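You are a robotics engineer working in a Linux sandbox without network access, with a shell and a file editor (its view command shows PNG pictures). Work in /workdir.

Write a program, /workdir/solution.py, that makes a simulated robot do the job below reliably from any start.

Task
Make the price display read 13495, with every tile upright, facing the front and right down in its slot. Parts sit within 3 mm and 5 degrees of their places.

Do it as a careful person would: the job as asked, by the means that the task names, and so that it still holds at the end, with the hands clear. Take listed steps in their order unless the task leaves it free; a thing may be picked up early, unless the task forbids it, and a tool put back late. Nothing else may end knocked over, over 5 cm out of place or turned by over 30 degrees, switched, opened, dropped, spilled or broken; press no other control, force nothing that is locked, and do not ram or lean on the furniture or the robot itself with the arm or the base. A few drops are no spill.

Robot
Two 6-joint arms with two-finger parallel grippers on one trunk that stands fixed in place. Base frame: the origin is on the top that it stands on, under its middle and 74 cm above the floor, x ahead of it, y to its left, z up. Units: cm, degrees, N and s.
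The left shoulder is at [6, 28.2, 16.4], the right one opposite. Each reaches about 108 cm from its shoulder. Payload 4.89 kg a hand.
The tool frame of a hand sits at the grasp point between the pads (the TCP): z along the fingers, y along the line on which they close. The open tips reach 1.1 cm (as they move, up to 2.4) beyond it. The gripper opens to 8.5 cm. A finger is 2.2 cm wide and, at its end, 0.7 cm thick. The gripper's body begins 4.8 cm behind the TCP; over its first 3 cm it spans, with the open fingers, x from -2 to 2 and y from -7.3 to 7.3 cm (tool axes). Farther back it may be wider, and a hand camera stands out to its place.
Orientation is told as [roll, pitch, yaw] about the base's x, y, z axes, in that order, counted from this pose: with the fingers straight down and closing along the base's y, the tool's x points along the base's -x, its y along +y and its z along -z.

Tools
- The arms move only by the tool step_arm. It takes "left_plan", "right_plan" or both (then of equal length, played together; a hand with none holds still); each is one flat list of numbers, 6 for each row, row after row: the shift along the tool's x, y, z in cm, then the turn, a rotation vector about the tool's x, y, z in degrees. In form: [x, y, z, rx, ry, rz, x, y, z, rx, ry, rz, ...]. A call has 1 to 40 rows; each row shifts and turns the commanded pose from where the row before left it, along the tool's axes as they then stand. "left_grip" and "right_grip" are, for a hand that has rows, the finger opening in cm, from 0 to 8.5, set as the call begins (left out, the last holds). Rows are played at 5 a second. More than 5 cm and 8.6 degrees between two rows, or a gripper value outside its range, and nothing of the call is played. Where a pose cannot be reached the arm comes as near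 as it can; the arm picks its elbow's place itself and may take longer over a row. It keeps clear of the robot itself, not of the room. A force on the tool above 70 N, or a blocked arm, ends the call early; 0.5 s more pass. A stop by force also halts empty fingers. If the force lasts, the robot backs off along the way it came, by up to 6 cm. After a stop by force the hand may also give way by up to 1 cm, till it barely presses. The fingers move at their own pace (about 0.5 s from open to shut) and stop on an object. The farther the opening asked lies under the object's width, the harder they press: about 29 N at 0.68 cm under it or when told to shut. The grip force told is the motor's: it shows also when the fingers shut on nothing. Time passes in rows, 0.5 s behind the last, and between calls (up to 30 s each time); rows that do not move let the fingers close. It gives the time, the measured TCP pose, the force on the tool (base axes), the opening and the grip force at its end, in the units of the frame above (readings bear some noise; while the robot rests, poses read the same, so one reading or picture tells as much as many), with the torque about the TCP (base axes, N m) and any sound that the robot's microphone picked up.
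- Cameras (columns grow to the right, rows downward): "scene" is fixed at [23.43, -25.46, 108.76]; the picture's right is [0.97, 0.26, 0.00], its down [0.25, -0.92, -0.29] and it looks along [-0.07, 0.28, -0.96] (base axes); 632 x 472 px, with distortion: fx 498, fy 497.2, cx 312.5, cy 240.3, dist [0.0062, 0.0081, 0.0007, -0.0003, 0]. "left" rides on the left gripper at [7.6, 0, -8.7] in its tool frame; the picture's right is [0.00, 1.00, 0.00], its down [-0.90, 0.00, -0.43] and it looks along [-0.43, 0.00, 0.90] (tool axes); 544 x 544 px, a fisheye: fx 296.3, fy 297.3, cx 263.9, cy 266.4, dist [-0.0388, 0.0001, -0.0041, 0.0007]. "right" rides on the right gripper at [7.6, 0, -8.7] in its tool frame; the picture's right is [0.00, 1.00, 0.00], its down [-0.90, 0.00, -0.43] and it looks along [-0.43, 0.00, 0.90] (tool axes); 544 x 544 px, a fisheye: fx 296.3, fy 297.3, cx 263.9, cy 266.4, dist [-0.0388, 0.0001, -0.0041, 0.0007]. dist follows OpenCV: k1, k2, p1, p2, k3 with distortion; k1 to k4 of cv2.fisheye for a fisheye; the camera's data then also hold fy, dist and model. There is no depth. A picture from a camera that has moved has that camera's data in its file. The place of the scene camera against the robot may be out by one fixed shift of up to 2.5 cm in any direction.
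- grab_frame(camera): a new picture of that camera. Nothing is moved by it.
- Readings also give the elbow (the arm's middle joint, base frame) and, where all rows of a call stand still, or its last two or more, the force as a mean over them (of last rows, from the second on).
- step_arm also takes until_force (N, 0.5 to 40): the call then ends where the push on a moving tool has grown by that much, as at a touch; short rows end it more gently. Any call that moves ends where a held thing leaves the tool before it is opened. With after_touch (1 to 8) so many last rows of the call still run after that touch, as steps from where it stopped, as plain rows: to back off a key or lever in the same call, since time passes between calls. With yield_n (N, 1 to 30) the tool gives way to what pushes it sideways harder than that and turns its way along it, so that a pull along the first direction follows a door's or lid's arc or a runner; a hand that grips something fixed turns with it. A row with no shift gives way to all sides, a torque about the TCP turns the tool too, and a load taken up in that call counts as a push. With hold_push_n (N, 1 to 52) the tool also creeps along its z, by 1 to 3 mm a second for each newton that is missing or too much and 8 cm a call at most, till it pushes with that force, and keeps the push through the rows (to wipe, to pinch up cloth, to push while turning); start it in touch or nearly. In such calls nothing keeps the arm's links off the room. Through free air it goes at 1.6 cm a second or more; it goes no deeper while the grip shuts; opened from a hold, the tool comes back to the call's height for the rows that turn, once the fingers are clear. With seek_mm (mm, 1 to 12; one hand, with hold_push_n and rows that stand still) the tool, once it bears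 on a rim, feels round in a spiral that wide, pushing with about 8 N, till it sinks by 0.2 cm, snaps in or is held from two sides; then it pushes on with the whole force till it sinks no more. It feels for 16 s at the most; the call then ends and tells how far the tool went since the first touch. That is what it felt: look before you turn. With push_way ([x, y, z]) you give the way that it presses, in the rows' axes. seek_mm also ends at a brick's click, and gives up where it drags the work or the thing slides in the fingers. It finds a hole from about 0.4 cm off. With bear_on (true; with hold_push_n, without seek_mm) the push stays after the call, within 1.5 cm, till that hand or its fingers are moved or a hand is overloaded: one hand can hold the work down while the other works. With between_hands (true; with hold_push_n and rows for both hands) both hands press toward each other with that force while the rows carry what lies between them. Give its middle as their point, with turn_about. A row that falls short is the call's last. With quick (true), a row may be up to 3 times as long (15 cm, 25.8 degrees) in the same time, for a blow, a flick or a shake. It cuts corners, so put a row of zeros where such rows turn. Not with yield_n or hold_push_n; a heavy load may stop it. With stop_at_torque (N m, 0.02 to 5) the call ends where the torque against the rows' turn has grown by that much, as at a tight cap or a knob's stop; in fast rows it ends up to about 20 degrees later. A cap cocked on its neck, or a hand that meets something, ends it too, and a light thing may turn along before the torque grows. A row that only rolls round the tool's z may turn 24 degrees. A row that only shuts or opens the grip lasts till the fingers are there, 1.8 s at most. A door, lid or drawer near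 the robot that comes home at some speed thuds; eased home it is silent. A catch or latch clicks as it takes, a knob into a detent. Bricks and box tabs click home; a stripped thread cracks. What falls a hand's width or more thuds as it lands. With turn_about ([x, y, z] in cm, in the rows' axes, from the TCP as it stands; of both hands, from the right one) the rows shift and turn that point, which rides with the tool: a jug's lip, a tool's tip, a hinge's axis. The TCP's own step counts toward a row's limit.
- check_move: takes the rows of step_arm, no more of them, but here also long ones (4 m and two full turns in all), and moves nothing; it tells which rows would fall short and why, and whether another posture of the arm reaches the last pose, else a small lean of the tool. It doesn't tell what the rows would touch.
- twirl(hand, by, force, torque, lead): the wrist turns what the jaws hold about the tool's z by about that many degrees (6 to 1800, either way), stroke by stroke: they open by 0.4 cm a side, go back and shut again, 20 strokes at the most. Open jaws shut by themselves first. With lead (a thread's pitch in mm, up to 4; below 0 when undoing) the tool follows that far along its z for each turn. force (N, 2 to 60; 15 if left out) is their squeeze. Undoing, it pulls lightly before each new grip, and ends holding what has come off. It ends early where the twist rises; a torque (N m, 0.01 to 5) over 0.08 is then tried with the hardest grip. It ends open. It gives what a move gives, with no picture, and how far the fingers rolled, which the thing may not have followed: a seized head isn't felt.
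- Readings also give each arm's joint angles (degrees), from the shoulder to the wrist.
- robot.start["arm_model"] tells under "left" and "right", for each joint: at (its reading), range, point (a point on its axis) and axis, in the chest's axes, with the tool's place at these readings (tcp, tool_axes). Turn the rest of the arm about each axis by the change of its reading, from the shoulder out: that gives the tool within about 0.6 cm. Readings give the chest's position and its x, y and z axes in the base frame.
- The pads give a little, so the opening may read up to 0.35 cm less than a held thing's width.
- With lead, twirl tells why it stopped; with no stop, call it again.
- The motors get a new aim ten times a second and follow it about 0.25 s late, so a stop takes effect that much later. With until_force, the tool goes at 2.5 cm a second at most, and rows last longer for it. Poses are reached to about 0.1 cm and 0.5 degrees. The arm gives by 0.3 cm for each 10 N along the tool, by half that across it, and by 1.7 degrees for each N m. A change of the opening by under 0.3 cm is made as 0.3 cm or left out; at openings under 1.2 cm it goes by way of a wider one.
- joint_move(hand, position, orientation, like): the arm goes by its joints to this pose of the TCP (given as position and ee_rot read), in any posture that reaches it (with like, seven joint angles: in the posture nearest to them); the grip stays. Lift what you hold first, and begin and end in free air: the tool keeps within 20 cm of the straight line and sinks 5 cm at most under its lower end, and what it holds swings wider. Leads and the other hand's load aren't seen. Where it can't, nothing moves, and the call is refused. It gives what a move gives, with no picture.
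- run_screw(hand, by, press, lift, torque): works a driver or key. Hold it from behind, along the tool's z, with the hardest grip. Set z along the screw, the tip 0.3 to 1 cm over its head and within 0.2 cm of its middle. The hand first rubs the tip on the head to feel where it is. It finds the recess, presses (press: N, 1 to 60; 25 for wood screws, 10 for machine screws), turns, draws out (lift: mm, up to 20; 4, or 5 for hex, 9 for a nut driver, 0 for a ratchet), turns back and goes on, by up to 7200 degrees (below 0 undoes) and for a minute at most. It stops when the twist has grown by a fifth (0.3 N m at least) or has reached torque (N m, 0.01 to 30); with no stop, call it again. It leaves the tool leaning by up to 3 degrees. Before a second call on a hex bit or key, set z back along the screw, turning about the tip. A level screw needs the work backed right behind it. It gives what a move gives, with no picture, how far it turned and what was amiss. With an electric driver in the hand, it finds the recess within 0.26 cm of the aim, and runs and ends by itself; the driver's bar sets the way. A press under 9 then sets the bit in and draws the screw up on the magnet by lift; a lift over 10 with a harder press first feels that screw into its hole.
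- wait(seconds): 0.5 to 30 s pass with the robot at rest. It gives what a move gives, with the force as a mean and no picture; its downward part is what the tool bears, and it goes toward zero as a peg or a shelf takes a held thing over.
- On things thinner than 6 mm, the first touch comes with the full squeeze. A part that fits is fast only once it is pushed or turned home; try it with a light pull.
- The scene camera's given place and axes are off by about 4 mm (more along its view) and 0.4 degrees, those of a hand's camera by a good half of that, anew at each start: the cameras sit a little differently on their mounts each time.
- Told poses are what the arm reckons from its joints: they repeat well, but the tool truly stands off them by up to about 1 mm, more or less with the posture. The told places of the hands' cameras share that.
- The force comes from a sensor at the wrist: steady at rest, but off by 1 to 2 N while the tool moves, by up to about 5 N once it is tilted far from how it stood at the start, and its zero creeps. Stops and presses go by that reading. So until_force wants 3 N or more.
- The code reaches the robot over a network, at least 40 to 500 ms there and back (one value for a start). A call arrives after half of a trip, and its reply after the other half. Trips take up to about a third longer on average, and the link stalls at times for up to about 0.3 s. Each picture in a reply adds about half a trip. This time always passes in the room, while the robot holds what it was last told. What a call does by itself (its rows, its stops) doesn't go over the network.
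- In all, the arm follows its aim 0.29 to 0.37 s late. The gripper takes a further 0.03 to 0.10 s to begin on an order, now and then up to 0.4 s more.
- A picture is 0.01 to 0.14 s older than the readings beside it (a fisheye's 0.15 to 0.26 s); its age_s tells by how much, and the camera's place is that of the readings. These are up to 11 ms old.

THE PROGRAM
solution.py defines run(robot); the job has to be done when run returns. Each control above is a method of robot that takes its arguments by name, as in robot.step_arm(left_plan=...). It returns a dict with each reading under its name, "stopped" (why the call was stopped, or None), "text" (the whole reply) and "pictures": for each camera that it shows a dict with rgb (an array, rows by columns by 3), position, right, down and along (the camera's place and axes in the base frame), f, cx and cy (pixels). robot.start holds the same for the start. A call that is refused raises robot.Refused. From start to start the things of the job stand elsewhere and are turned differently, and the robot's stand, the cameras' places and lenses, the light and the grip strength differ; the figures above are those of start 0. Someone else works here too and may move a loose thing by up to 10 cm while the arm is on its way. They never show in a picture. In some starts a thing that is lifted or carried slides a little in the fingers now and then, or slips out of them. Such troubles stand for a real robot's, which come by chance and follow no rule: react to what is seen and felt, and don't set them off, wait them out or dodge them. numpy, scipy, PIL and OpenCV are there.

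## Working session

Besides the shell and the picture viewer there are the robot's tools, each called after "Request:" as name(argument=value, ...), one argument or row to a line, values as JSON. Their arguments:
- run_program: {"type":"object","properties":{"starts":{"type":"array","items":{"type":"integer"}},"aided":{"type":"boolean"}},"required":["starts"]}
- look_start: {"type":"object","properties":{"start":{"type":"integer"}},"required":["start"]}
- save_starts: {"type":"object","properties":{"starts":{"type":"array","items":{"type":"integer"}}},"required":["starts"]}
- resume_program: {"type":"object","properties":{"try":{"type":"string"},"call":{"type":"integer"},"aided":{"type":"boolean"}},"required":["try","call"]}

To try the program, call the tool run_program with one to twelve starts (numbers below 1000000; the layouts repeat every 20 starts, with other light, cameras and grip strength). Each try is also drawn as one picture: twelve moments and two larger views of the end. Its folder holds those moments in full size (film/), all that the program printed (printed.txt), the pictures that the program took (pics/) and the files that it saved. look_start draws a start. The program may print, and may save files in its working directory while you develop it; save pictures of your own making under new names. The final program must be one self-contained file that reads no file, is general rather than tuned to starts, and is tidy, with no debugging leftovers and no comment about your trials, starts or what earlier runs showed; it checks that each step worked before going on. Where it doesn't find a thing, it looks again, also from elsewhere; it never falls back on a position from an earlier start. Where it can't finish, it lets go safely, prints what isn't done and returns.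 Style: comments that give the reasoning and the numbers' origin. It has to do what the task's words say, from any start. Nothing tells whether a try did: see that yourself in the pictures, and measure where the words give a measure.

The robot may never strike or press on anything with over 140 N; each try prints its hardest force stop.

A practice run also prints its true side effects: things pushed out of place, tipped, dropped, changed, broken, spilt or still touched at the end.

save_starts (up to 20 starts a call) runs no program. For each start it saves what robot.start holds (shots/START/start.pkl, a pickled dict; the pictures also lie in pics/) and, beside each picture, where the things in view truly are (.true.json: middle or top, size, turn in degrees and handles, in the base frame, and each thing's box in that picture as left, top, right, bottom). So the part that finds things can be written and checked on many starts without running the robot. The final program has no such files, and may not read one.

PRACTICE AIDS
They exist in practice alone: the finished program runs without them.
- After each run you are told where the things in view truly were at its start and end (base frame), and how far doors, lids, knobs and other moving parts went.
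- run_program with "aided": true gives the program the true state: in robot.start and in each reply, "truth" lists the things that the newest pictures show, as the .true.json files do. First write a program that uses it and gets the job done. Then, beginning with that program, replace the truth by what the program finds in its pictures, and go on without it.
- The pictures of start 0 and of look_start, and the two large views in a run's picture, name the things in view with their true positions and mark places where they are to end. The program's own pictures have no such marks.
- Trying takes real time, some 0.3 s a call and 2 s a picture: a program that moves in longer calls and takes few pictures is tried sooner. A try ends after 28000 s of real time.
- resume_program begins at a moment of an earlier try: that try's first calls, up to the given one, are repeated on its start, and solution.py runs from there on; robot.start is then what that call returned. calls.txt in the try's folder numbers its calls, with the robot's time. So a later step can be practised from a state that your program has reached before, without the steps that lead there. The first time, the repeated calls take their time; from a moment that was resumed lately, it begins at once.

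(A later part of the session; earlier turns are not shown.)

```bash
cd /workdir; cat dev/build.sh; wc dev/f*.py; cat dev/f3_job.py
```

```text
#!/bin/bash
cd /workdir; cat dev/f1_motion.py dev/f2_vision.py dev/f3_job.py "$@" > solution.py; python -c "import solution" && wc -l solution.py; rm -rf __pycache__
  237  1648 12221 dev/f1_motion.py
  401  3249 23346 dev/f2_vision.py
  759  5430 42299 dev/f3_job.py
 1397 10327 77866 total
# ---------------------------------------------------------------------------------------------------- grasps

# The tips reach so far down a tile's faces. It may then slide by 2 cm and still be held, and when the tips are just
# over a slot's mouth, its foot is within 1 cm of the floor, to which it sinks by its own weight.
BITE = 3.3
# Ways to hold a tile by its top: the camera to either side of it, the hand upright or leaning where room is short.
HOLDS = [(flip, lean) for lean in (0, -15, -30) for flip in (0, -180)]


def tips_height(lean):
    """Of the TCP over the lowest corner of the shut tips."""
    return TIPS * np.cos(np.radians(lean)) + HALF_FINGER * abs(np.sin(np.radians(lean)))


def tip_reach(opening):
    """The fingers swing on arcs: their tips reach 2.4 cm beyond the TCP when shut and 1.1 cm when open."""
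    return TIPS - 1.3 * (opening / 8.5) ** 2.7


def top_grasp(centre, axes, hold):
    """The pose that holds an upright tile by its top, with the pads (2 cm beyond the TCP) on its middle line."""
    flip, lean = hold
    yaw = np.degrees(np.arctan2(axes[1, 1], axes[0, 1])) + flip
    to_camera = -turn(UP, yaw)[:, 0]
    tilt = axes[:, 2] @ to_camera
    lean += np.degrees(np.arcsin(tilt))
    tips = centre + (HALF_TILE[2] - BITE) * (tilt * to_camera + UP)
    return pose(tips + tips_height(lean) * UP - 2.0 * np.sin(np.radians(lean)) * to_camera, yaw, lean)


def top_frame(hold):
    """The tool's frame in the tile's for a hold."""
    grasp = top_grasp(np.zeros(3), np.eye(3), hold)
    return frame(grasp[:3], axes_of(grasp))


def hold_of(held, holds):
    """Which of these holds a tile is in, to within 6 degrees; None if in none."""
    matching = (hold for hold in holds if np.allclose(held[:3, :3] @ top_frame(hold)[:3, :3], np.eye(3), atol=0.1))
    return next(matching, None)


def foot_of(held):
    """The middle of a held tile's lower edge, in the tool's frame. Shut pads keep it in their middle plane."""
    return (held @ [0, 0, -HALF_TILE[2], 1])[:3] * [1, 0, 1]


def side_frame(along=0, slant=0, tip=0):
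    """The tool's frame in the tile's with the faces gripped 2 cm deep at a long edge, so far along from its middle.

    The hand may slant in the tile's plane, and be tipped out of it: the pads then tip the tile as they shut.
    """
    axes = turn(UP, tip) @ turn([1, 0, 0], slant) @ np.array([[0, 0, 1], [-1, 0, 0], [0, -1, 0]]).T
    return frame([0, HALF_TILE[1] - 1, along] - (TIPS - 1) * axes[:, 2], axes)


def loose_grasps():
    """(merit, the tool's frame in the tile's, width between the pads) for a tile that lies anyhow.

    By the faces is best, as it is firm. A tile that lies flat can only be taken across its long edges; that holds
    better the nearer it is to the middle, the deeper and the less slanted.
    """
    grasps = [(1 + 0.005 * hold[1], top_frame(hold), THICKNESS) for hold in HOLDS]
    for along, slant, tip in product((-3.5, 0, 3.5), (-30, 0, 30), range(-30, 31, 15)):
        merit = 0.3 - 0.04 * abs(along) - 0.004 * abs(slant) - 0.015 * abs(tip)
        grasps.append((merit, side_frame(along, slant, tip), THICKNESS))
    for slant, along, depth in product(range(-60, 61, 15), (-3, -1.5, 0, 1.5, 3), (0.1, 0.7)):
        axes = turn([0, 1, 0], slant - 90)
        tips = np.array([HALF_FINGER * abs(np.sin(np.radians(slant))) - depth, 0, along])
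        merit = 0.3 * depth - 0.006 * abs(slant) - 0.04 * abs(along)
        grasps.append((merit, frame(tips - tip_reach(WIDTH) * axes[:, 2], axes), WIDTH))
    return [(merit, turned @ tool, width) for merit, tool, width in grasps for turned in ALIKE]


def opening_for(width):
    """The opening with which a loose tile is come at: its place is known to some 3 mm, and it may stand askew."""
    return max(width + 1.2, 2.0)


def hand_balls(opening):
    """The hand as rows of (x, y, z, radius) in the tool's frame: body, camera, tapering fingers and their links."""
    balls = [(0, y, -6.3, 2.0) for y in (-2, 0, 2)] + [(0, 0, z, 4.2) for z in range(-11, -30, -3)]
    balls += [(7.6, 0, -9.7, 2.8), (5, 0, -11.5, 2.8)]
    joint = np.array([opening / 2 + 2.4, tip_reach(opening) - 4.9])
    knuckle = np.array([5.4 + 0.08 * opening, -6.1 - 0.28 * opening])
    for x, y in product((-1, 0, 1), (-1, 1)):
        for back in (0.35, 0.9, 1.6, 2.4, 3.3, 4.3, 5.4, 6.6):
            radius = 0.3 + 0.19 * back
            aside = max(HALF_FINGER - radius, 0.4)
            balls.append((x * aside, y * (opening / 2 + radius), tip_reach(opening) - back, radius))
        balls += [(0.8 * x, y * out, z, 0.8) for out, z in np.linspace(joint, knuckle, 5)]
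    return np.array(balls)


# ---------------------------------------------------------------------------------------------------- the workplace

# Pairs of poses (x, y, z, yaw, lean; mirrored for the right arm) that show the whole bench, from above and from the
# front. The later pairs serve if the first shows too little.
SURVEYS = [((34, 8, 42, -90, 0), (52, 14, 32, -168, -25)), ((38, 14, 48, -70, 0), (58, 6, 40, -172, -20)),
           ((30, 4, 44, -110, 0), (48, 10, 34, -168, -20))]
# Two rings of views (heading, distance, height, lean) round a spot: a steep one for a tile that lies, and a low
# one for a tile that stands on an edge.
LOOKOUTS = [[(-90, 8, 28, 0), (0, 4, 28, 0), (90, 8, 28, 0), (165, 10, 28, -10)],
            [(-135, 14, 23, -20), (-45, 12, 23, -15), (45, 12, 23, -15), (135, 14, 23, -20)]]


class Workplace:
    """What is known of the things on the bench, how to see them, and how to move the arms among them.

    One arm works at a time while the other is parked, except when they meet to pass a tile on.
    """

    def __init__(self, robot):
        self.robot = robot
        self.arms = [Arm(robot, side) for side in HANDS]
        self.active = self.arms[0]
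        self.mounts = {side: np.zeros(6) for side in HANDS}
        self.display = None     # x, y and yaw of its right
        self.homes = {}         # by digit, where each tile stood in the racks
        self.racked = set()     # the digits that still stand there
        self.heights = {}       # by slot, how far over its floor the right tile stands

    def other(self, arm):
        return self.arms[arm is self.arms[0]]

    def display_axes(self):
        return turn(UP, self.display[2] - 90)

    def on_display(self, front, right, up):
        return np.array([*self.display[:2], 0]) + self.display_axes() @ [front, right, up]

    def in_slot(self, slot, z, front=0.0, right=0.0):
        return self.on_display(HALF_TILE[0] + front, FIRST_SLOT + SLOT_PITCH * slot + right, z)

    def racks(self):
        """x and y of the middle of the row of racks."""
        homes = np.array(list(self.homes.values()))
        return homes[:, 0].mean(), (homes[:, 1].min() + homes[:, 1].max()) / 2

    def standing(self):
        """(centre, axes) of the tiles in the racks and in the display."""
        return ([(self.homes[digit], np.eye(3)) for digit in self.racked]
                + [(self.in_slot(slot, FLOOR_Z + HALF_TILE[2]), self.display_axes()) for slot in self.heights])

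    def scenery(self, margin=0.0):
        """The boxes of those tiles and of the racks, which are 4.5 wide, 2.65 high and end 5.3 beyond a tile."""
        half = np.array([2.25, 5.3, 2.65]) + margin
        boxes = [(WOOD, np.array([self.racks()[0], y, 0]), np.eye(3), -half, half) for _, y, _ in self.homes.values()]
        return boxes + [(WHITE, *tile, -HALF_TILE - margin, HALF_TILE + margin) for tile in self.standing()]

    def clutter(self):
        return [(IGNORED, *box[1:]) for box in self.scenery(0.5)]

    def obstacles(self):
        return self.scenery() + display_boxes(self.display)

    def clearance(self, arm, way, idle_joints=None, from_ready=False):
        """The least room along a way, beyond the margins below, and the joint angles at its end."""
        body, idle = arm.linkage, self.other(arm).linkage
        idle_balls = idle.balls(self.other(arm).parked_joints if idle_joints is None else idle_joints)
        hand, shoulder = body.link >= 4, body.link <= 1
        start, joints = (arm.ready, arm.ready_joints) if from_ready else (arm.pose, arm.joints)
        least = np.inf
        for p in along_way(start, way, 8, 30):
            joints = body.solve(p, joints)
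            if joints is None:
                return -np.inf, None
            balls, radius = body.balls(joints), body.radius
            # The robot halts about 4 cm short of itself. The scene camera's pole, 2.5 cm in radius, is behind the
            # trunk's middle.
            gaps = [cdist(balls[hand], balls[shoulder]) - radius[hand, None] - radius[shoulder] - 4.0,
                    cdist(balls, idle_balls) - radius[:, None] - idle.radius - 4.5,
                    np.linalg.norm(balls[:, :2] - [-3, 0], axis=1) - radius - 5.0]
            if self.display is not None:
                gap = box_gap(balls, self.on_display(0, 0, 0), self.display_axes(), [-0.8, -19.2, 0], [0.8, 19.2, 15])
                gaps.append((gap - radius - 1.0)[body.link < 5])
            if len(self.homes) >= len(PRICE):
                # The wall's duct is 65.5 cm behind the racks, and the bench ends 70 cm to the left of their middle.
                x, y = self.racks()
                gaps += [balls[:, 0] - radius - (x - 65.5) - 2.0, (y + 70 - balls[:, 1] - radius)[body.link > 1]]
            least = min(least, *(gap.min() for gap in gaps))
        return least, joints

    @staticmethod
    def ways(arm, goal):
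        """Ways to a goal: straight, high over the things, and by a place far ahead where the wrist can turn."""
        start = [arm.ready] if arm.is_parked() else []
        here, ahead = (start or [arm.pose])[0], [54, 14 * arm.sign, 36]
        over = [raised(here, max(here[2], 32)), raised(goal, max(goal[2], 32))]
        return [[*start, *by, goal] for by in ([], over, [pose(ahead, here[3], 0), pose(ahead, goal[3], 0)])]

    def route(self, arm, goal, *onward, idle_joints=None):
        """(room, joint angles, way): the first way to the goal that has room to spare, else the roomiest."""
        best = (-np.inf, None, [goal])
        for way in self.ways(arm, goal):
            best = max(best, (*self.clearance(arm, [*way, *onward], idle_joints), way), key=lambda rated: rated[0])
            if best[0] > 1.5:
                break
        return best

    def park(self, arm):
        if not arm.is_parked():
            arm.move(*self.route(arm, arm.ready, idle_joints=self.other(arm).joints)[2], arm.parked)

    def travel(self, arm, goal, least=-1, grip=None):
        """Park the other arm and go to the goal, unless less room than least is left of the margins."""
        room, _, way = self.route(arm, goal)
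        if room < least:
            return False
        self.park(self.other(arm))
        self.active = arm
        return arm.move(*way, rest=2, grip=grip)     # the rest lets a picture, up to 0.26 s old, show the goal

    def look(self, arm):
        picture = self.robot.grab_frame(camera=arm.side)['pictures'][arm.side]
        return View(arm.side, picture, arm.point, arm.axes, arm.opening)

    def survey(self, arms, *places):
        return [self.look(arm) for arm, (x, y, z, yaw, lean) in product(arms, places)
                if self.travel(arm, pose([x, y * arm.sign, z], yaw * arm.sign, lean))]

    def view_display(self, arm, front, right, up, yaw, lean):
        """A list with one view from there, or from farther off where room is short; empty if there is none."""
        yaw = np.clip(self.display[2] - 90 + yaw * arm.sign, -172, 172)
        for farther in (0, 4, 8, 14):
            place = self.on_display(front + farther, right * arm.sign, up + farther / 2)
            if self.travel(arm, pose(place, yaw, lean), least=0.5):
                return [self.look(arm)]
        return []

    def note_tiles(self, views):
        """Enter the tiles that these views show from the front and that are not yet known."""
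        sights = [sight for view in views if view.facing(self.mounts[view.side])[0, 2] < -0.5
                  for sight in seek_tiles(view, self.mounts[view.side])]
        for _, digit, centre in sorted(sights, key=lambda sight: -sight[0]):
            if digit not in self.homes and all(np.linalg.norm(centre - home) > 4 for home in self.homes.values()):
                self.homes[digit] = centre
                self.racked.add(digit)

    def refit_display(self, views, spread=0.5, reaches=(5, 2, 2), least=0.45):
        """Follow the display, which is loose. In its right place, two thirds or more of its outline are found."""
        place, share = fit(views, lambda x: (display_boxes(x), self.mounts), self.display,
                           [spread, spread, 2 * spread], self.clutter(), reaches)
        if share > least:
            self.display = place
        return share > least

    def find_display(self, arms):
        """Search the whole bench for the display. Gives the views that it took."""
        views = []
        for places in SURVEYS:
            views += self.survey(arms, *places)
            if not self.homes:
                self.note_tiles(views)
            score, place = seek_display(views, self.mounts) if len(views) > 1 else (0, None)
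            if score > 0.2:
                self.display = place
                # From so far off, and perhaps with the mounts still unknown, less of the outline agrees.
                if self.refit_display(views, 3, (8, 4, 4), 0.25):
                    return views
        raise Setback('the display is not to be seen')

    def calibrate(self):
        """Fit the display's place and both mounts to views from all round it.

        A slot forgives about 2 mm, and the cameras sit off their told places by as much.
        """
        def model(x):
            return display_boxes(x), dict(zip(HANDS, x[3:].reshape(2, 6)))

        far = self.find_display(self.arms)
        around = (8, 0, 21, -170, -10), (6, -4, 21, -90, 0), (8, 0, 23, 0, 0), (6, 4, 21, 90, 0)
        near = [view for arm, place in product(self.arms[::-1], around) for view in self.view_display(arm, *place)]
        x, share = fit(far + near, model, np.r_[self.display, np.zeros(12)], [1, 1, 2] + [0.25] * 12, self.clutter(),
                       (8, 4, 2, 2))
        if share < 0.6:
            raise Setback('the pictures of the display do not agree')
        self.display, self.mounts = x[:3], model(x)[1]
        self.homes, self.racked = {}, set()     # with the mounts known, the tiles' places are good to 1 mm, not 1 cm
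        self.note_tiles(far)

    def face_display(self):
        """A view of the display's whole front. If it is not where it was, it is searched for anew."""
< truncated lines 291-502 >
..., hold, height_known=attempt > 0)
                if not self.refit_display([view]):
                    break
                self.carry(arm, foot_at(CARRY_Z), foot_at(16.5), step=2.0)
            if self.carry(arm, foot_at(MOUTH_Z + 1.2), step=0.5, rest=2, until_force=TOUCH):
                # A last look from nearly the pose of the entry takes out the arm's error in that posture.
                if not self.refit_display([view, self.look(arm)]):
                    break
                if self.carry(arm, foot_at(MOUTH_Z + 0.9), foot_at(MOUTH_Z - 1.4), step=0.2, until_force=TOUCH):
                    lowest = raised(arm.pose, MOUTH_Z + 0.25 + tips_height(hold[1]))
                    self.carry(arm, lowest, step=0.4, until_force=TOUCH + 2)
                    self.let_go(arm)
                    return True
            # The foot rests on the slot's rim, which tells how far it is under the fingers.
            self.carry(arm, arm.pose, rest=2)
            arm.held[:3, 3] -= ((arm.point + arm.axes @ foot_of(arm.held))[2] - MOUTH_Z) * arm.axes.T @ UP
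            self.carry(arm, raised(arm.pose, arm.pose[2] + 1.2))
        self.carry(arm, raised(arm.pose, foot_at(CARRY_Z)[2]), step=2.0)
        return False

    def press_home(self, slot):
        """Press a tile that stands proud down into its slot with the shut fingers."""
        top = self.in_slot(slot, FLOOR_Z + 2 * HALF_TILE[2] + TIPS)
        goals = [pose(top + (self.heights[slot] + 2) * UP, self.display[2] + flip, 0) for flip in (0, -180)]
        arm, goal = max(product(self.arms, goals), key=lambda option: self.route(*option)[0])
        if not self.travel(arm, raised(goal, max(goal[2], 24)), grip=0):
            raise Setback('no arm reaches the tile that stands proud')
        arm.move(goal, step=2.0)
        arm.move(raised(goal, top[2] - 0.3), step=0.3, until_force=2 * TOUCH)
        arm.move(raised(goal, 24), step=1.5)

    # ---- a tile that has fallen

    def holds(self, arm, slot):
        """The holds in which this arm has room to put a tile into the slot, those with room to spare first."""
        rooms = {}
        for hold in HOLDS:
            delivery = self.delivery(slot, hold)
            rooms[hold] = self.clearance(arm, [raised(delivery[0], 36), *delivery], from_ready=True)[0]
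        return sorted((hold for hold in HOLDS if rooms[hold] > -1), key=lambda hold: -min(rooms[hold], 1))

    @staticmethod
    def gap(points, obstacles):
        return np.min([box_gap(points, *box[1:]) for box in obstacles], axis=0)

    def hand_gap(self, tool, width, obstacles):
        """The hand's room in a grasp, and on the last 9 cm of its way there."""
        gaps = []
        for opening, backs in ((width, [0]), (opening_for(width), [0, 1.5, 3.5, 6, 9])):
            balls = hand_balls(opening)
            points = np.array([(balls[:, :3] - back * UP) @ tool[:3, :3].T + tool[:3, 3] for back in backs])
            # The tips may graze the bench.
            gaps.append((np.minimum(points[..., 2] + 0.15, self.gap(points, obstacles)) - balls[:, 3]).min())
        return min(gaps)

    def plan_pickup(self, slot, tile):
        """The arm, way (high, near, grasp, lifted) and width of the best grasp that has room; None if none has."""
        obstacles, holds, options = self.obstacles(), {arm: self.holds(arm, slot) for arm in self.arms}, []
        for merit, grasp, width in loose_grasps():
            tool = tile @ grasp
            # A hand that is flatter than 35 degrees has its wrist too near the bench.
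            gap = self.hand_gap(tool, width, obstacles) if tool[2, 2] < -0.57 else 0
            for arm in self.arms if gap > 0.1 else ():
                direct = hold_of(np.linalg.inv(grasp), holds[arm]) is not None
                nearer = 0.001 * np.sign(arm.sign * tile[1, 3])
                options.append((merit + min(gap, 0.6) - 0.3 * tool[2, 2] + 0.5 * direct + nearer, arm, tool, width))
        for _, arm, tool, width in sorted(options, key=lambda option: -option[0]):
            grasp = arm.pose_at(tool)
            way = [raised(advanced(grasp, -9), 24), advanced(grasp, -9), grasp, raised(grasp, 26)]
            room, _, approach = self.route(arm, *way)
            if room > 0:
                self.park(self.other(arm))
                if arm.can_follow(approach + way):
                    return arm, way, width
        return None

    def slides(self, tile, obstacles):
        """The straight slides that are open to a lying tile, as rows of shifts; the one to the best place first.

        A place is good if it has 4 cm of bare bench all round and lies 30 cm or more from the arms' feet.
        """
        grid = np.array([[0, y, z, 1] for y in np.linspace(-2.4, 2.4, 5) for z in np.linspace(-4.5, 4.5, 10)])
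        face, distances, rated = (grid @ tile.T)[:, :3] + 0.3 * UP, np.arange(0, 26, 0.5), []
        for heading in [*range(0, 360, 15), self.display[2], self.display[2] + 180]:
            shifts = distances[:, None] * turn(UP, heading)[:, 0]
            faces, centres = face + shifts[:, None], tile[:3, 3] + shifts
            # The bench ends 15 cm before the racks.
            free = (self.gap(faces, obstacles).min(1) > 0) & (centres[:, 0] < max(self.racks()[0] + 9, tile[0, 3]))
            to_foot = cdist(centres[:, :2], [arm.linkage.point[0, :2] for arm in self.arms]).min(1)
            merit = np.minimum(self.gap(faces * [1, 1, 0] + UP, obstacles), 4).mean(1) + 0.3 * np.minimum(to_foot, 30)
            merit = (merit - 0.02 * distances) * np.cumprod(free | (distances < 1)) * (distances > 2)
            rated.append((merit.max(), shifts[:merit.argmax() + 1]))
        return [shifts for merit, shifts in sorted(rated, key=lambda slide: -slide[0]) if merit > 0]

    def draw_clear(self, tile):
        """Draw a tile that lies too near something toward the open, under the shut fingertips."""
        def roomy(p, shift=0):
            return self.hand_gap(frame(p[:3] + shift, axes_of(p)), 0, obstacles) > 0.3

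        obstacles, starts = self.obstacles(), []
        for aside, lean, yaw, arm in product((0, -1.3, 1.3), (0, -15, -30), range(-180, 180, 30), self.arms):
            start = advanced(pose(tile[:3, 3] + aside * tile[:3, 1] + 0.6 * UP, yaw * arm.sign, lean), -TIPS)
            if abs(tile[2, 0]) > 0.5 and roomy(start) and self.route(arm, raised(start, 24), start)[0] > 0:
                starts.append((arm, start))
        for shifts, (arm, start) in product(self.slides(tile, obstacles), starts):
            end = pose(start[:3] + shifts[-1], *start[3:])
            way = [raised(start, 24), raised(start, start[2] + 3), start, end, raised(end, 24)]
            if all(roomy(start, shift) for shift in shifts[::-4]) and self.route(arm, *way)[0] > 0:
                if self.travel(arm, way[0], grip=0) and arm.move(way[1], step=2.0):
                    arm.move(raised(start, start[2] - 1.5), step=0.3, until_force=TOUCH)
                    arm.move(raised(end, arm.pose[2]), step=0.7, rest=2, hold_push_n=TOUCH,
                             push_way=(-axes_of(start)[2]).tolist())
                    self.last_seen[self.digit] = arm.point
                arm.move(raised(arm.pose, 24), step=2.0)
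                return

    def meet(self, arm, visit):
        """Hold the tile out over the bench, and bring the other hand to 8 cm short of a frame given in the tile's.

        Gives that hand's pose in the frame, or None if the hands have no room for it.
        """
        guest, relative = self.other(arm), arm.held @ visit
        own, others = hand_balls(arm.width), hand_balls(3.0)
        gaps = cdist(own[:, :3], others[:, :3] @ relative[:3, :3].T + relative[:3, 3]) - own[:, 3:] - others[:, 3]
        if relative[2, 2] > 0.6 or gaps.min() < 0:      # from nearly the same side, or finger on finger
            return None
        self.park(guest)
        # The hands form a V, each on its own side; if they are in line, the holder's camera is on top.
        across, down = unit(UP - relative[:3, 2]), unit(UP + relative[:3, 2] - [0.05, 0, 0])
        for swing, ahead in product((0, 25, -25, 50, -50), (5, 12)):
            wanted = [turn(UP, swing) @ [0, -arm.sign, 0], -UP]
            axes = Rotation.align_vectors(wanted, [across, down], [100, 1])[0].as_matrix()
            tool = frame([self.racks()[0] + ahead, 0, 28] - axes @ arm.held[:3, 3], axes)
            goal = guest.pose_at(tool @ relative)
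            room, joints, way = self.route(arm, arm.pose_at(tool))
            if room > 0:
                room, _, guest_way = self.route(guest, advanced(goal, -8), idle_joints=joints)
                if room > 0 and arm.can_follow(way) and self.carry(arm, *way, step=3.0, rest=2):
                    if guest.can_follow(guest_way + [goal]) and guest.move(*guest_way, grip=3.0):
                        return goal
                    self.park(guest)
        return None

    def read_held(self, arm, digit):
        """Find a held tile's front and top with the other hand's camera."""
        guest = self.other(arm)
        visit = frame([6, 0, 9], np.diag([1, -1, -1]))      # the camera, 19 cm off, has the face between its fingers
        # The face that lay underneath is tried first.
        for turned in sorted(ALIKE, key=lambda turned: (arm.held @ turned)[2, :3] @ [-1, 0, 0.1]):
            goal = self.meet(arm, turned @ visit)
            if goal is not None and guest.move(goal, rest=2):
                read, tile = read_tile([self.look(guest)], self.mounts, arm.tool @ arm.held)
                guest.move(advanced(goal, -8))
                if read == digit:
                    arm.held = np.linalg.inv(arm.tool) @ tile
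                    return
        raise Setback(f'the tile in the hand does not show a {digit}')

    def pass_on(self, arm, slot):
        """The other hand takes the tile: by the top if it can, else by the foot or side, which frees the top."""
        guest = self.other(arm)
        visits = [top_frame(hold) for hold in self.holds(guest, slot)]
        visits += [turned @ top_frame(HOLDS[0]) for turned in ALIKE[1:3]] + [turned @ side_frame() for turned in ALIKE]
        for visit in visits:
            goal = self.meet(arm, visit)
            if goal is None:
                continue
            guest.move(advanced(goal, -4.5))
            self.carry(arm, arm.pose)
            if guest.move(goal, step=0.5, until_force=TOUCH + 1):
                self.close_on(guest, arm.tool @ arm.held, THICKNESS, advanced(goal, -8))
                arm.held = None
                arm.move(arm.pose, grip=arm.width + 1.6, rest=2)
                arm.move(advanced(arm.pose, -10), step=2.0)
                self.park(arm)
                return guest
            guest.move(advanced(goal, -8))
        raise Setback('the hands cannot pass the tile on')

    def bring(self, arm, slot):
        """Pass a held tile on till it is in a hold that suits its slot, and carry it there. Three passes suffice."""
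        for _ in range(4):
            hold = hold_of(arm.held, self.holds(arm, slot))
            if hold is not None:
                self.park(self.other(arm))
                self.carry(arm, *self.route(arm, self.showing_pose(foot_of(arm.held), slot, hold))[2], step=3.0)
                return arm, hold
            arm = self.pass_on(arm, slot)
        raise Setback(f'no arm has room to bring tile {PRICE[slot]} to its slot')

    def take_fallen(self, slot):
        digit = PRICE[slot]
        tile, read = self.seek_loose(digit, self.last_seen.get(digit, self.homes[digit]))
        self.last_seen[digit], pickup = tile[:3, 3], self.plan_pickup(slot, tile)
        if pickup is None:
            self.draw_clear(tile)
            raise Setback(f'the fingers had no room beside tile {digit}')
        arm, (high, near, grasp, lifted), width = pickup
        if not (self.travel(arm, high, grip=opening_for(width)) and arm.move(near, advanced(grasp, -5), step=2.0)):
            raise Setback('the arm did not get to the fallen tile')
        # An edge is only 4 mm high, so the tips feel for the bench under it.
        if not arm.move(advanced(grasp, 0.8 if width == WIDTH else 0), step=0.3, until_force=TOUCH):
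            arm.move(advanced(arm.pose, -0.25), rest=1)     # they swing 3 mm forward as they close
        self.close_on(arm, tile, width, near)
        self.carry(arm, raised(arm.pose, arm.pose[2] + 2.5), step=0.6)
        self.carry(arm, raised(arm.pose, lifted[2]), step=2.0)
        if not read:
            self.read_held(arm, digit)
        return self.bring(arm, slot)

    # ---- all of it

    def place(self, slot):
        digit = self.digit = PRICE[slot]
        for _, front in SURVEYS:
            if digit not in self.homes:
                self.note_tiles(self.survey(self.arms, front))
        if digit not in self.homes:
            raise Setback(f'tile {digit} is not to be seen')
        try:
            arm, hold = self.take_from_rack(slot) if digit in self.racked else self.take_fallen(slot)
            if not self.insert(slot, arm, hold):
                self.find_display([arm])        # someone may have moved it
                if not self.insert(slot, *self.bring(arm, slot)):
                    raise Setback(f'tile {digit} did not find its slot')
            self.heights[slot] = np.inf         # in the slot, but not yet seen to be down
        finally:
            for arm in self.arms:
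                if arm.held is not None:
                    self.lay_down(arm)

    def undone(self):
        """The slots whose tile is not seen to be down. 2 mm of the 3 allowed leave one for the picture's error."""
        return [slot for slot in range(len(PRICE)) if self.heights.get(slot, np.inf) > 0.2]

    def attempt(self, step, *arguments):
        try:
            step(*arguments)
            return True
        except (Setback, self.robot.Refused) as why:
            print('Setback:', why)
            return False

    def work(self):
        for arm in sorted(self.arms, key=lambda arm: arm.point[1] * arm.sign):      # the one nearer the middle first
            arm.move(arm.ready, arm.parked)
        if not any(self.attempt(self.calibrate) for _ in range(3)):
            return
        tries = [0] * len(PRICE)
        while self.attempt(self.read_display):
            slots = [slot for slot in self.undone() if tries[slot] < TRIES]
            if not slots:
                return
            slot = min(slots, key=lambda slot: tries[slot] // 4)    # a hard one waits for the others in between
            tries[slot] += 1
            self.attempt(self.press_home if slot in self.heights else self.place, slot)


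def run(robot):
    job = Job(robot)
    job.work()
    for arm in job.arms:
        job.attempt(job.park, arm)
    missing = [PRICE[slot] for slot in job.undone()]
    print(f'Not done: the digits {missing} are not seen to be down in their slots.' if missing else 'Done.')
```

Request:
resume_program(
  try="016_start43",
  call=115,
  aided=true,
)

```text
start 43: the program ran to its end; ended at 395 s after 40 calls; force stops 0; side effects: none; picture: runs/019_start43/film.png
truly, at the start (base frame, cm): price display middle [18.3, 3.1, 6.2], turned 103.0 degrees; digit one tile middle [33.8, 14.7, 5.8], turned 90.0 degrees; digit three tile middle [34.2, 37.2, 5.8], turned 90.0 degrees; digit four tile middle [34.2, -12.3, 5.8], turned 90.0 degrees; digit nine tile middle [34.2, -27.3, 5.8], turned 90.0 degrees; digit five tile middle [33.8, 29.7, 5.8], turned 90.0 degrees; digit two tile middle [34.2, -19.8, 5.8], turned 90.0 degrees; digit seven tile middle [33.8, -4.7, 5.8], turned 90.0 degrees
truly, at the end (base frame, cm): price display middle [18.3, 3.1, 6.2], turned 103.0 degrees; digit one tile middle [20.9, -6.6, 10.0], turned 103.0 degrees; digit three tile middle [19.4, -0.4, 10.0], turned 103.0 degrees; digit four tile middle [17.9, 5.8, 10.0], turned 103.0 degrees; digit nine tile middle [16.6, 11.9, 10.0], turned 103.0 degrees; digit five tile middle [33.8, 29.7, 5.8], turned 90.0 degrees; digit seven tile middle [33.8, -4.7, 5.8], turned 90.0 degrees; digit eight tile middle [33.8, 22.2, 5.8], turned 90.0 degrees; digit two tile middle [34.2, -19.8, 5.8], turned 90.0 degrees
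Done
```

```bash
cd /workdir; sed -n 288,505p dev/f3_job.py; awk 'length>120{print FILENAME": "FNR": "length}' dev/f*.py
```

```text
                return views[0]
            arm = self.other(arm)
            self.find_display([arm])
        raise Setback('the display cannot be read')

    def read_display(self):
        """Note the slots that show their digit, upright and to the front, and how high each tile stands."""
        view, heights = self.face_display(), {}
        mount, axes = self.mounts[view.side], self.display_axes()
        for slot, digit in enumerate(PRICE):
            # From a tile that is down to one that only just stands in the slot's mouth.
            middle = self.in_slot(slot, FLOOR_Z + HALF_TILE[2] + 3.3)
            scores = match_digits(view, mount, middle + HALF_TILE[0] * axes[:, 0], axes[:, 1], UP, (0.45, 4.2))
            best, row, _ = np.unravel_index(scores.argmax(), scores.shape)
            if best == digit and scores.max() > 0.65:
                middle += GRAIN * (scores.shape[1] // 2 - row) * UP
                middle, _, _ = align_digit(view, mount, digit, middle, axes, [0.02, 0.3, 0.5, 1, 1, 0.5])
                heights[slot] = middle[2] - HALF_TILE[2] - FLOOR_Z
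        self.heights = heights

    def inspect(self, arm, digit):
        """Centre and axes of a racked tile from close by; it may lean a little in its rack."""
        view, mount, centre = self.look(arm), self.mounts[arm.side], self.homes[digit]
        scores = match_digits(view, mount, centre, np.array([0, 1, 0]), UP, (1.8, 3.6))
        best, row, column = np.unravel_index(scores.argmax(), scores.shape)
        eye = view.eye(mount)
        ray = centre + GRAIN * np.array([0, column - scores.shape[2] // 2, scores.shape[1] // 2 - row]) - eye
        centre, axes, score = align_digit(view, mount, digit, behind_face(eye, ray), np.eye(3), [1, 1, 0.02, 2, 1.5, 1])
        # A tile that is askew in its own plane is not down in the rack, so its height is not known.
        if best != digit or score < 0.85 or abs(axes[1, 2]) > np.radians(4):
            self.racked.discard(digit)
            raise Setback(f'tile {digit} does not stand in its rack')
        return centre, axes

    def seek_loose(self, digit, spot):
        """The frame of a tile that lies about, and whether its digit showed. It is looked for first near the spot."""
        (x, y), known, obstacles, views = self.racks(), self.standing(), self.obstacles(), []
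        for centre in ([x - 3, spot[1]], [x - 3, y + 20], [x - 3, y - 20], [self.display[0] - 6, spot[1]]):
            guesses = []
            # A fit may rest on one view and be its mirror image, so a doubtful one waits for the second ring.
            for ring, least in zip(LOOKOUTS, (0.8, 0.6)):
                new = [view for lookout in ring for view in self.view_spot(centre, *lookout)]
                views = (views + new)[-8:]
                guesses += [guess for view in new for guess in tile_shaped(view, self.mounts[view.side])]
                tried, fits = list(known), []
                for guess in guesses:
                    # A ring shows the bench well for 25 cm around.
                    if np.linalg.norm(guess[0][:2] - centre) < 25 and not any(same_place(guess, t, 1.0) for t in tried):
                        tried.append(guess)
                        fits.append(fit_tile(views, self.mounts, *guess, obstacles))
                for ground in (0, 1.4) if len(views) > 1 else ():       # the bench, and the display's foot
                    fits.append(fit_edgewise(views, self.mounts, centre, ground, obstacles))
                for share, *place in sorted(fits, key=lambda found: -found[0]):
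                    # The right digit on its face makes up for a part of the outline.
                    if share > least - 0.15 and not any(same_place(place, tile, 2.0) for tile in known):
                        read, tile = read_tile(views, self.mounts, frame(*place))
                        if read == digit or (read is None and share > least):
                            return tile, read == digit
        raise Setback(f'tile {digit} is not to be seen')

    def view_spot(self, centre, heading, distance, height, lean):
        """A list with one view of a spot by either hand, its fingers opened out of the way; empty if there is none."""
        place = [*centre, height] - distance * turn(UP, heading)[:, 0]
        for arm in (self.active, self.other(self.active)):
            if self.travel(arm, pose(place, heading if heading < 150 else -heading * arm.sign, lean), 0.5, grip=8.5):
                return [self.look(arm)]
        return []


# ---------------------------------------------------------------------------------------------------- the job

# Offsets (front, right) at which a slot is tried: twice where it is seen, then round it by its tolerance.
SEARCH = [(0, 0), (0, 0), (0, -0.2), (0, 0.2), (0.2, 0), (-0.2, 0), (0, -0.4), (0, 0.4), (0.2, -0.25), (-0.2, 0.25),
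          (0.2, 0.25), (-0.2, -0.25), (0, -0.7), (0, 0.7)]
TOUCH = 5       # N: clear of the force sensor's noise, and too little to push the light display far
TRIES = 12      # for each slot; getting back one fallen tile can take four


class Job(Workplace):
    def __init__(self, robot):
        super().__init__(robot)
        self.digit = None       # the tile that is being worked on
        self.last_seen = {}     # by digit, where to look for a tile first

    # ---- holding a tile

    def close_on(self, arm, tile, width, retreat):
        """Grip a tile (a frame) that is so wide between the pads. The opening tells whether that worked."""
        arm.move(arm.pose, grip=max(width - 1, 0), rest=2)
        if abs(arm.opening - width) > 0.2 + 0.03 * width:
            arm.move(arm.pose, arm.pose, retreat, step=1.0, grip=width + 1.6)
            raise Setback('the fingers did not close on the tile')
        held, pads = np.linalg.inv(arm.tool) @ tile, (TIPS - 1) * UP
        # The pads turn it square to them and centre it.
        across = held[:3, int(width == WIDTH)]
        square = Rotation.align_vectors([0, np.sign(across[1]), 0], across)[0].as_matrix()
        arm.held = frame((pads + square @ (held[:3, 3] - pads)) * [1, 0, 1], square @ held[:3, :3])
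        arm.width, self.active = width, arm

    def carry(self, arm, *way, **options):
        """Move with a tile, and make sure that it is still there."""
        arrived = arm.move(*way, **options)
        self.last_seen[self.digit] = arm.point
        if arm.opening < arm.width - 0.2 - 0.05 * arm.width:
            self.let_go(arm)
            raise Setback('the tile slipped out of the fingers')
        return arrived

    @staticmethod
    def let_go(arm):
        arm.held = None
        arm.move(arm.pose, grip=arm.width + 1.6, rest=2)
        arm.move(raised(arm.pose, max(arm.pose[2], 22)), step=1.5)

    def lay_down(self, arm):
        """Set a tile on the free strip of bench before the racks, so that it tips over along that strip."""
        x, y = self.racks()
        high = CARRY_Z + 2 * HALF_TILE[2]
        arm.move(raised(arm.pose, max(arm.pose[2], high)), step=2.0)
        if self.travel(arm, pose([x + 8, y, high], 0 if arm.width == THICKNESS else -90 * arm.sign, 0)):
            arm.move(raised(arm.pose, 14))
            arm.move(raised(arm.pose, 1.5), step=0.5, until_force=TOUCH)
        self.last_seen[self.digit] = arm.point
        self.let_go(arm)

    # ---- from the rack to the slot

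    def holding_pose(self, foot, place, hold):
        """The pose that has the tile upright, parallel to the display and with its foot at the place."""
        p = pose(place, self.display[2] + hold[0], hold[1])
        return pose(place - axes_of(p) @ foot, *p[3:])

    @staticmethod
    def lower_corner(foot, point, axes):
        """The corner of a held tile's foot that is on the camera's side."""
        return point + axes @ foot + HALF_TILE[1] * unit(axes[:, 0] * [1, 1, 0])

    def showing_pose(self, foot, slot, hold):
        """A pose before the slot in which the camera sees that white corner against the display's black foot."""
        p, right = self.holding_pose(foot, self.in_slot(slot, CARRY_Z, front=2.8), hold), self.display_axes()[:, 1]
        eye, corner = p[:3] + axes_of(p) @ LENS_AT, self.lower_corner(foot, p[:3], axes_of(p))
        ground = (eye + (corner - eye) * (eye[2] - 1.4) / (eye[2] - corner[2]) - self.on_display(0, 0, 0)) @ right
        return pose(p[:3] + (np.clip(ground, -13, 13) - ground) * right, *p[3:])

    def delivery(self, slot, hold):
        """The poses that take a tile into a slot."""
        foot = foot_of(np.linalg.inv(top_frame(hold)))
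        over = self.holding_pose(foot, self.in_slot(slot, CARRY_Z), hold)
        return [self.showing_pose(foot, slot, hold), over, raised(over, MOUTH_Z + TIPS)]

    def plan(self, slot):
        """The arm, hold and pose for a close look by which a racked tile gets to its slot with the most room."""
        centre, options = self.homes[PRICE[slot]], []
        for arm, hold in product(self.arms, HOLDS):
            grasp, delivery = top_grasp(centre, np.eye(3), hold), self.delivery(slot, hold)
            lookout = pose([centre[0] + 9, centre[1], 20], *grasp[3:])
            way = [raised(grasp, 16), grasp, raised(grasp, delivery[0][2]), *delivery]
            room = self.clearance(arm, self.ways(arm, lookout)[-1] + way)[0]
            # With 2 cm to spare, an upright hand counts first, then the nearer arm.
            merit = min(room, 2) + 0.02 * hold[1] + 0.001 * room - 0.002 * np.linalg.norm(centre - arm.linkage.point[0])
            options.append((merit, room, arm, hold, lookout, way))
        for _, room, arm, hold, lookout, way in sorted(options, key=lambda option: -option[0]):
            if room > -1:
                self.park(self.other(arm))
                if arm.can_follow(self.route(arm, lookout)[2] + way):
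                    return arm, hold, lookout
        raise Setback(f'no arm has room to bring tile {PRICE[slot]} to its slot')

    def take_from_rack(self, slot):
        digit = PRICE[slot]
        arm, hold, lookout = self.plan(slot)
        if not self.travel(arm, lookout, grip=3.0):
            raise Setback('the arm did not get to the rack')
        centre, axes = self.inspect(arm, digit)
        # The pads stand a leaning tile up about its seat in the rack, 4.1 cm under its middle.
        self.homes[digit] = centre - [4.1 * axes[0, 2], 0, 0]
        if abs(axes[1, 2]) < np.radians(1.5):       # so little is the picture's error: the rack's floor is level
            axes = turn(UP, np.degrees(np.arctan2(-axes[0, 1], axes[1, 1])))
        grasp = top_grasp(self.homes[digit], axes, hold)
        if not (arm.move(raised(grasp, 16)) and arm.move(grasp, step=0.6, until_force=8)):
            arm.move(raised(arm.pose, 20))
            raise Setback('the fingers met something on their way to the tile')
        self.close_on(arm, frame(centre, axes), THICKNESS, raised(grasp, 20))
        self.carry(arm, raised(arm.pose, arm.pose[2] + 2.5), step=1.0)      # gently, till it is out of the rack
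        return arm, hold

    def sight_foot(self, arm, slot, hold, height_known):
        """Go to the showing pose and correct the held tile's place, for it may have slid. Gives the view."""
        show = self.showing_pose(foot_of(arm.held), slot, hold)
        self.carry(arm, raised(arm.pose, max(show[2], arm.pose[2])), show, step=3.0, rest=2)
        self.racked.discard(PRICE[slot])    # only now: a tile that slips while it is lifted drops back into its rack
        view, mount = self.look(arm), self.mounts[arm.side]
        corner = self.lower_corner(foot_of(arm.held), arm.point, arm.axes)
        drop = find_corner(view, mount, corner)
        # The picture gives only a ray to the corner. A tile slides downward, unless a touch has told its height;
        # one that seems to have risen was gripped off its middle.
        ray, aside = corner - drop * UP - view.eye(mount), height_known or drop < -0.5
        arm.held[:3, 3] += drop * arm.axes.T @ (aside * ray / ray[2] - UP)
        return view

    def insert(self, slot, arm, hold):
        """Lower a held tile into its slot and let go. False, with the tile still held, if the slot is not there."""
        def foot_at(z):
            return self.holding_pose(foot_of(arm.held), self.in_slot(slot, z, *offset), hold)

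        for attempt, offset in enumerate(SEARCH):
            if attempt < 2:
                view = self.sight_foot(arm, slot, hold, height_known=attempt > 0)
                if not self.refit_display([view]):
                    break
                self.carry(arm, foot_at(CARRY_Z), foot_at(16.5), step=2.0)
            if self.carry(arm, foot_at(MOUTH_Z + 1.2), step=0.5, rest=2, until_force=TOUCH):
                # A last look from nearly the pose of the entry takes out the arm's error in that posture.
                if not self.refit_display([view, self.look(arm)]):
                    break
                if self.carry(arm, foot_at(MOUTH_Z + 0.9), foot_at(MOUTH_Z - 1.4), step=0.2, until_force=TOUCH):
                    lowest = raised(arm.pose, MOUTH_Z + 0.25 + tips_height(hold[1]))
                    self.carry(arm, lowest, step=0.4, until_force=TOUCH + 2)
```

```bash
cd /workdir; cat dev/e_resume.py; cat dev/rs.sh; dev/rs.sh 2>&1 | tail -40; cat runs/019_start43/printed.txt | tail
```

```text
_run=run
def run(robot):
    robot.start['arm_model']={'left': {'at': [-6.41, 4.76, 0.0, 92.16, 97.0, 90.04, -6.69], 'range': [[-170.0, 170.0], [-95.0, 112.0], [0.0, 0.0], [2.0, 164.0], [-66.0, 273.0], [-170.0, 170.0], [-175.0, 175.0]], 'point': [[6.0, 42.0, 0.0], [7.54, 28.29, 0.0], [7.54, 28.29, 0.0], [9.59, 41.7, 42.36], [48.26, 46.04, 37.63], [49.67, 33.42, 37.63], [59.62, 34.55, 27.64]], 'axis': [[0.0, 0.0, -1.0], [-0.1117, 0.9937, 0.0], [0.0, 0.0, 0.0], [-0.1117, 0.9937, 0.0], [0.1117, -0.9937, 0.0], [0.9937, 0.1117, 0.0013], [-0.0012, -0.0008, 1.0]], 'slides': [False, False, False, False, False, False, False], 'tcp': [59.64, 34.56, 13.44], 'tool_axes': [[-1.0, 0.0048, -0.0012], [0.0048, 1.0, 0.0008], [0.0012, 0.0008, -1.0]]}, 'right': {'at': [19.53, 10.5, 0.0, 82.81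, 93.34, 90.0, 19.52], 'range': [[-170.0, 170.0], [-95.0, 112.0], [0.0, 0.0], [2.0, 164.0], [-66.0, 273.0], [-170.0, 170.0], [-175.0, 175.0]], 'point': [[6.0, -42.0, 0.0], [1.39, -28.99, 0.0], [1.39, -28.99, 0.0], [13.07, -38.75, 41.79], [49.95, -25.67, 39.52], [45.71, -13.7, 39.52], [55.14, -10.36, 29.53]], 'axis': [[0.0, 0.0, 1.0], [-0.3342, 0.9425, 0.0], [0.0, 0.0, 0.0], [-0.3342, 0.9425, 0.0], [0.3342, -0.9425, 0.0], [-0.9425, -0.3342, -0.0005], [0.0005, 0.0001, -1.0]], 'slides': [False, False, False, False, False, False, False], 'tcp': [55.14, -10.36, 15.32], 'tool_axes': [[-1.0, -0.0002, -0.0005], [-0.0002, 1.0, 0.0001], [0.0005, 0.0001, -1.0]]}}
    job=Job(robot)
    for arm in job.arms: arm.pose=np.array({'right': [26.12, -6.04, 27.19, 97.02, 0.0, 0.0], 'left': [56.0, 24.5, 70.0, 0.0, -70.0, 0.0]}[arm.side]); arm.aim=arm.pose[:3],axes_of(arm.pose)
    job.active=min(job.arms,key=lambda a:a.pose[2])
    job.display=np.array([18.36, 3.16, 102.99]); job.mounts={k:np.array(v) for k,v in {'left': [0.12, 0.05, -0.35, 0.15, -0.06, -0.02], 'right': [-0.1, -0.01, -0.25, -0.27, -0.19, 0.07]}.items()}
    log('calibrated', np.r_[job.display,job.mounts['left'],job.mounts['right']],1,0)
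    job.homes={k:np.array(v) for k,v in {1: [33.8, 14.7, 5.8], 3: [34.2, 37.2, 5.8], 4: [34.2, -12.3, 5.8], 9: [34.2, -27.3, 5.8], 5: [33.8, 29.7, 5.8], 2: [34.2, -19.8, 5.8], 7: [33.8, -4.7, 5.8], 8: [33.8, 22.2, 5.8]}.items()}
    job.read_display(); job.racked=set(job.homes)-{PRICE[s] for s in job.heights}-{9}
    job.last_seen[9]=np.array({'right': [26.12, -6.04, 27.19, 97.02, 0.0, 0.0], 'left': [56.0, 24.5, 70.0, 0.0, -70.0, 0.0]}[job.active.side][:3]); slot=PRICE.index(9)
    for _ in range(6):
        job.attempt(job.place,slot); job.read_display()
        if slot in job.heights: print('Done'); break
#!/bin/bash
d=$(ls -d /workdir/runs/* | sort | tail -1); cut -c1-${1:-170} $d/log.txt | grep "^found\|SETBACK\|===\|draw_clear\|close_on\|^passed\|^drop\|BLOCKED\|lowered\|NOT IN\|MISS\|^heights\|put back\|pressed"
heights {0: -0.06, 1: -0.06, 2: 0.04}
found 9 [[1.0, 0.08, 0.0], [0.0, 0.0, -1.0], [-0.08, 1.0, 0.0], [28.56, -7.16, 2.85]]
=== pickup right [ 29.2 -10.6   6.1 -85.5  -0.  -15. ] 0.4
move right close_on [ 29.19 -10.62   6.05 -85.51  -0.   -15.  ] -> [ 29.2  -10.65   6.11] [-15.0, 0.1, -85.7] F [0.3, -0.7, 1.1] op 0.4 t 336.4   
move left close_on [39.    2.9  30.9  90.   45.05 -0.  ] -> [38.98  2.91 30.94] [-0.5, 45.2, 89.7] F [-1.5, 0.6, 2.1] op 0.4 t 356.6   
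passed left [[-0.0, -1.0, 0.0], [-1.0, 0.0, -0.0], [0.0, -0.0, -1.0], [-0.0, 0.0, 4.1]]
drop -0.65
lowered
heights {0: -0.08, 1: -0.07, 2: 0.02, 3: -0.01}
Done
```

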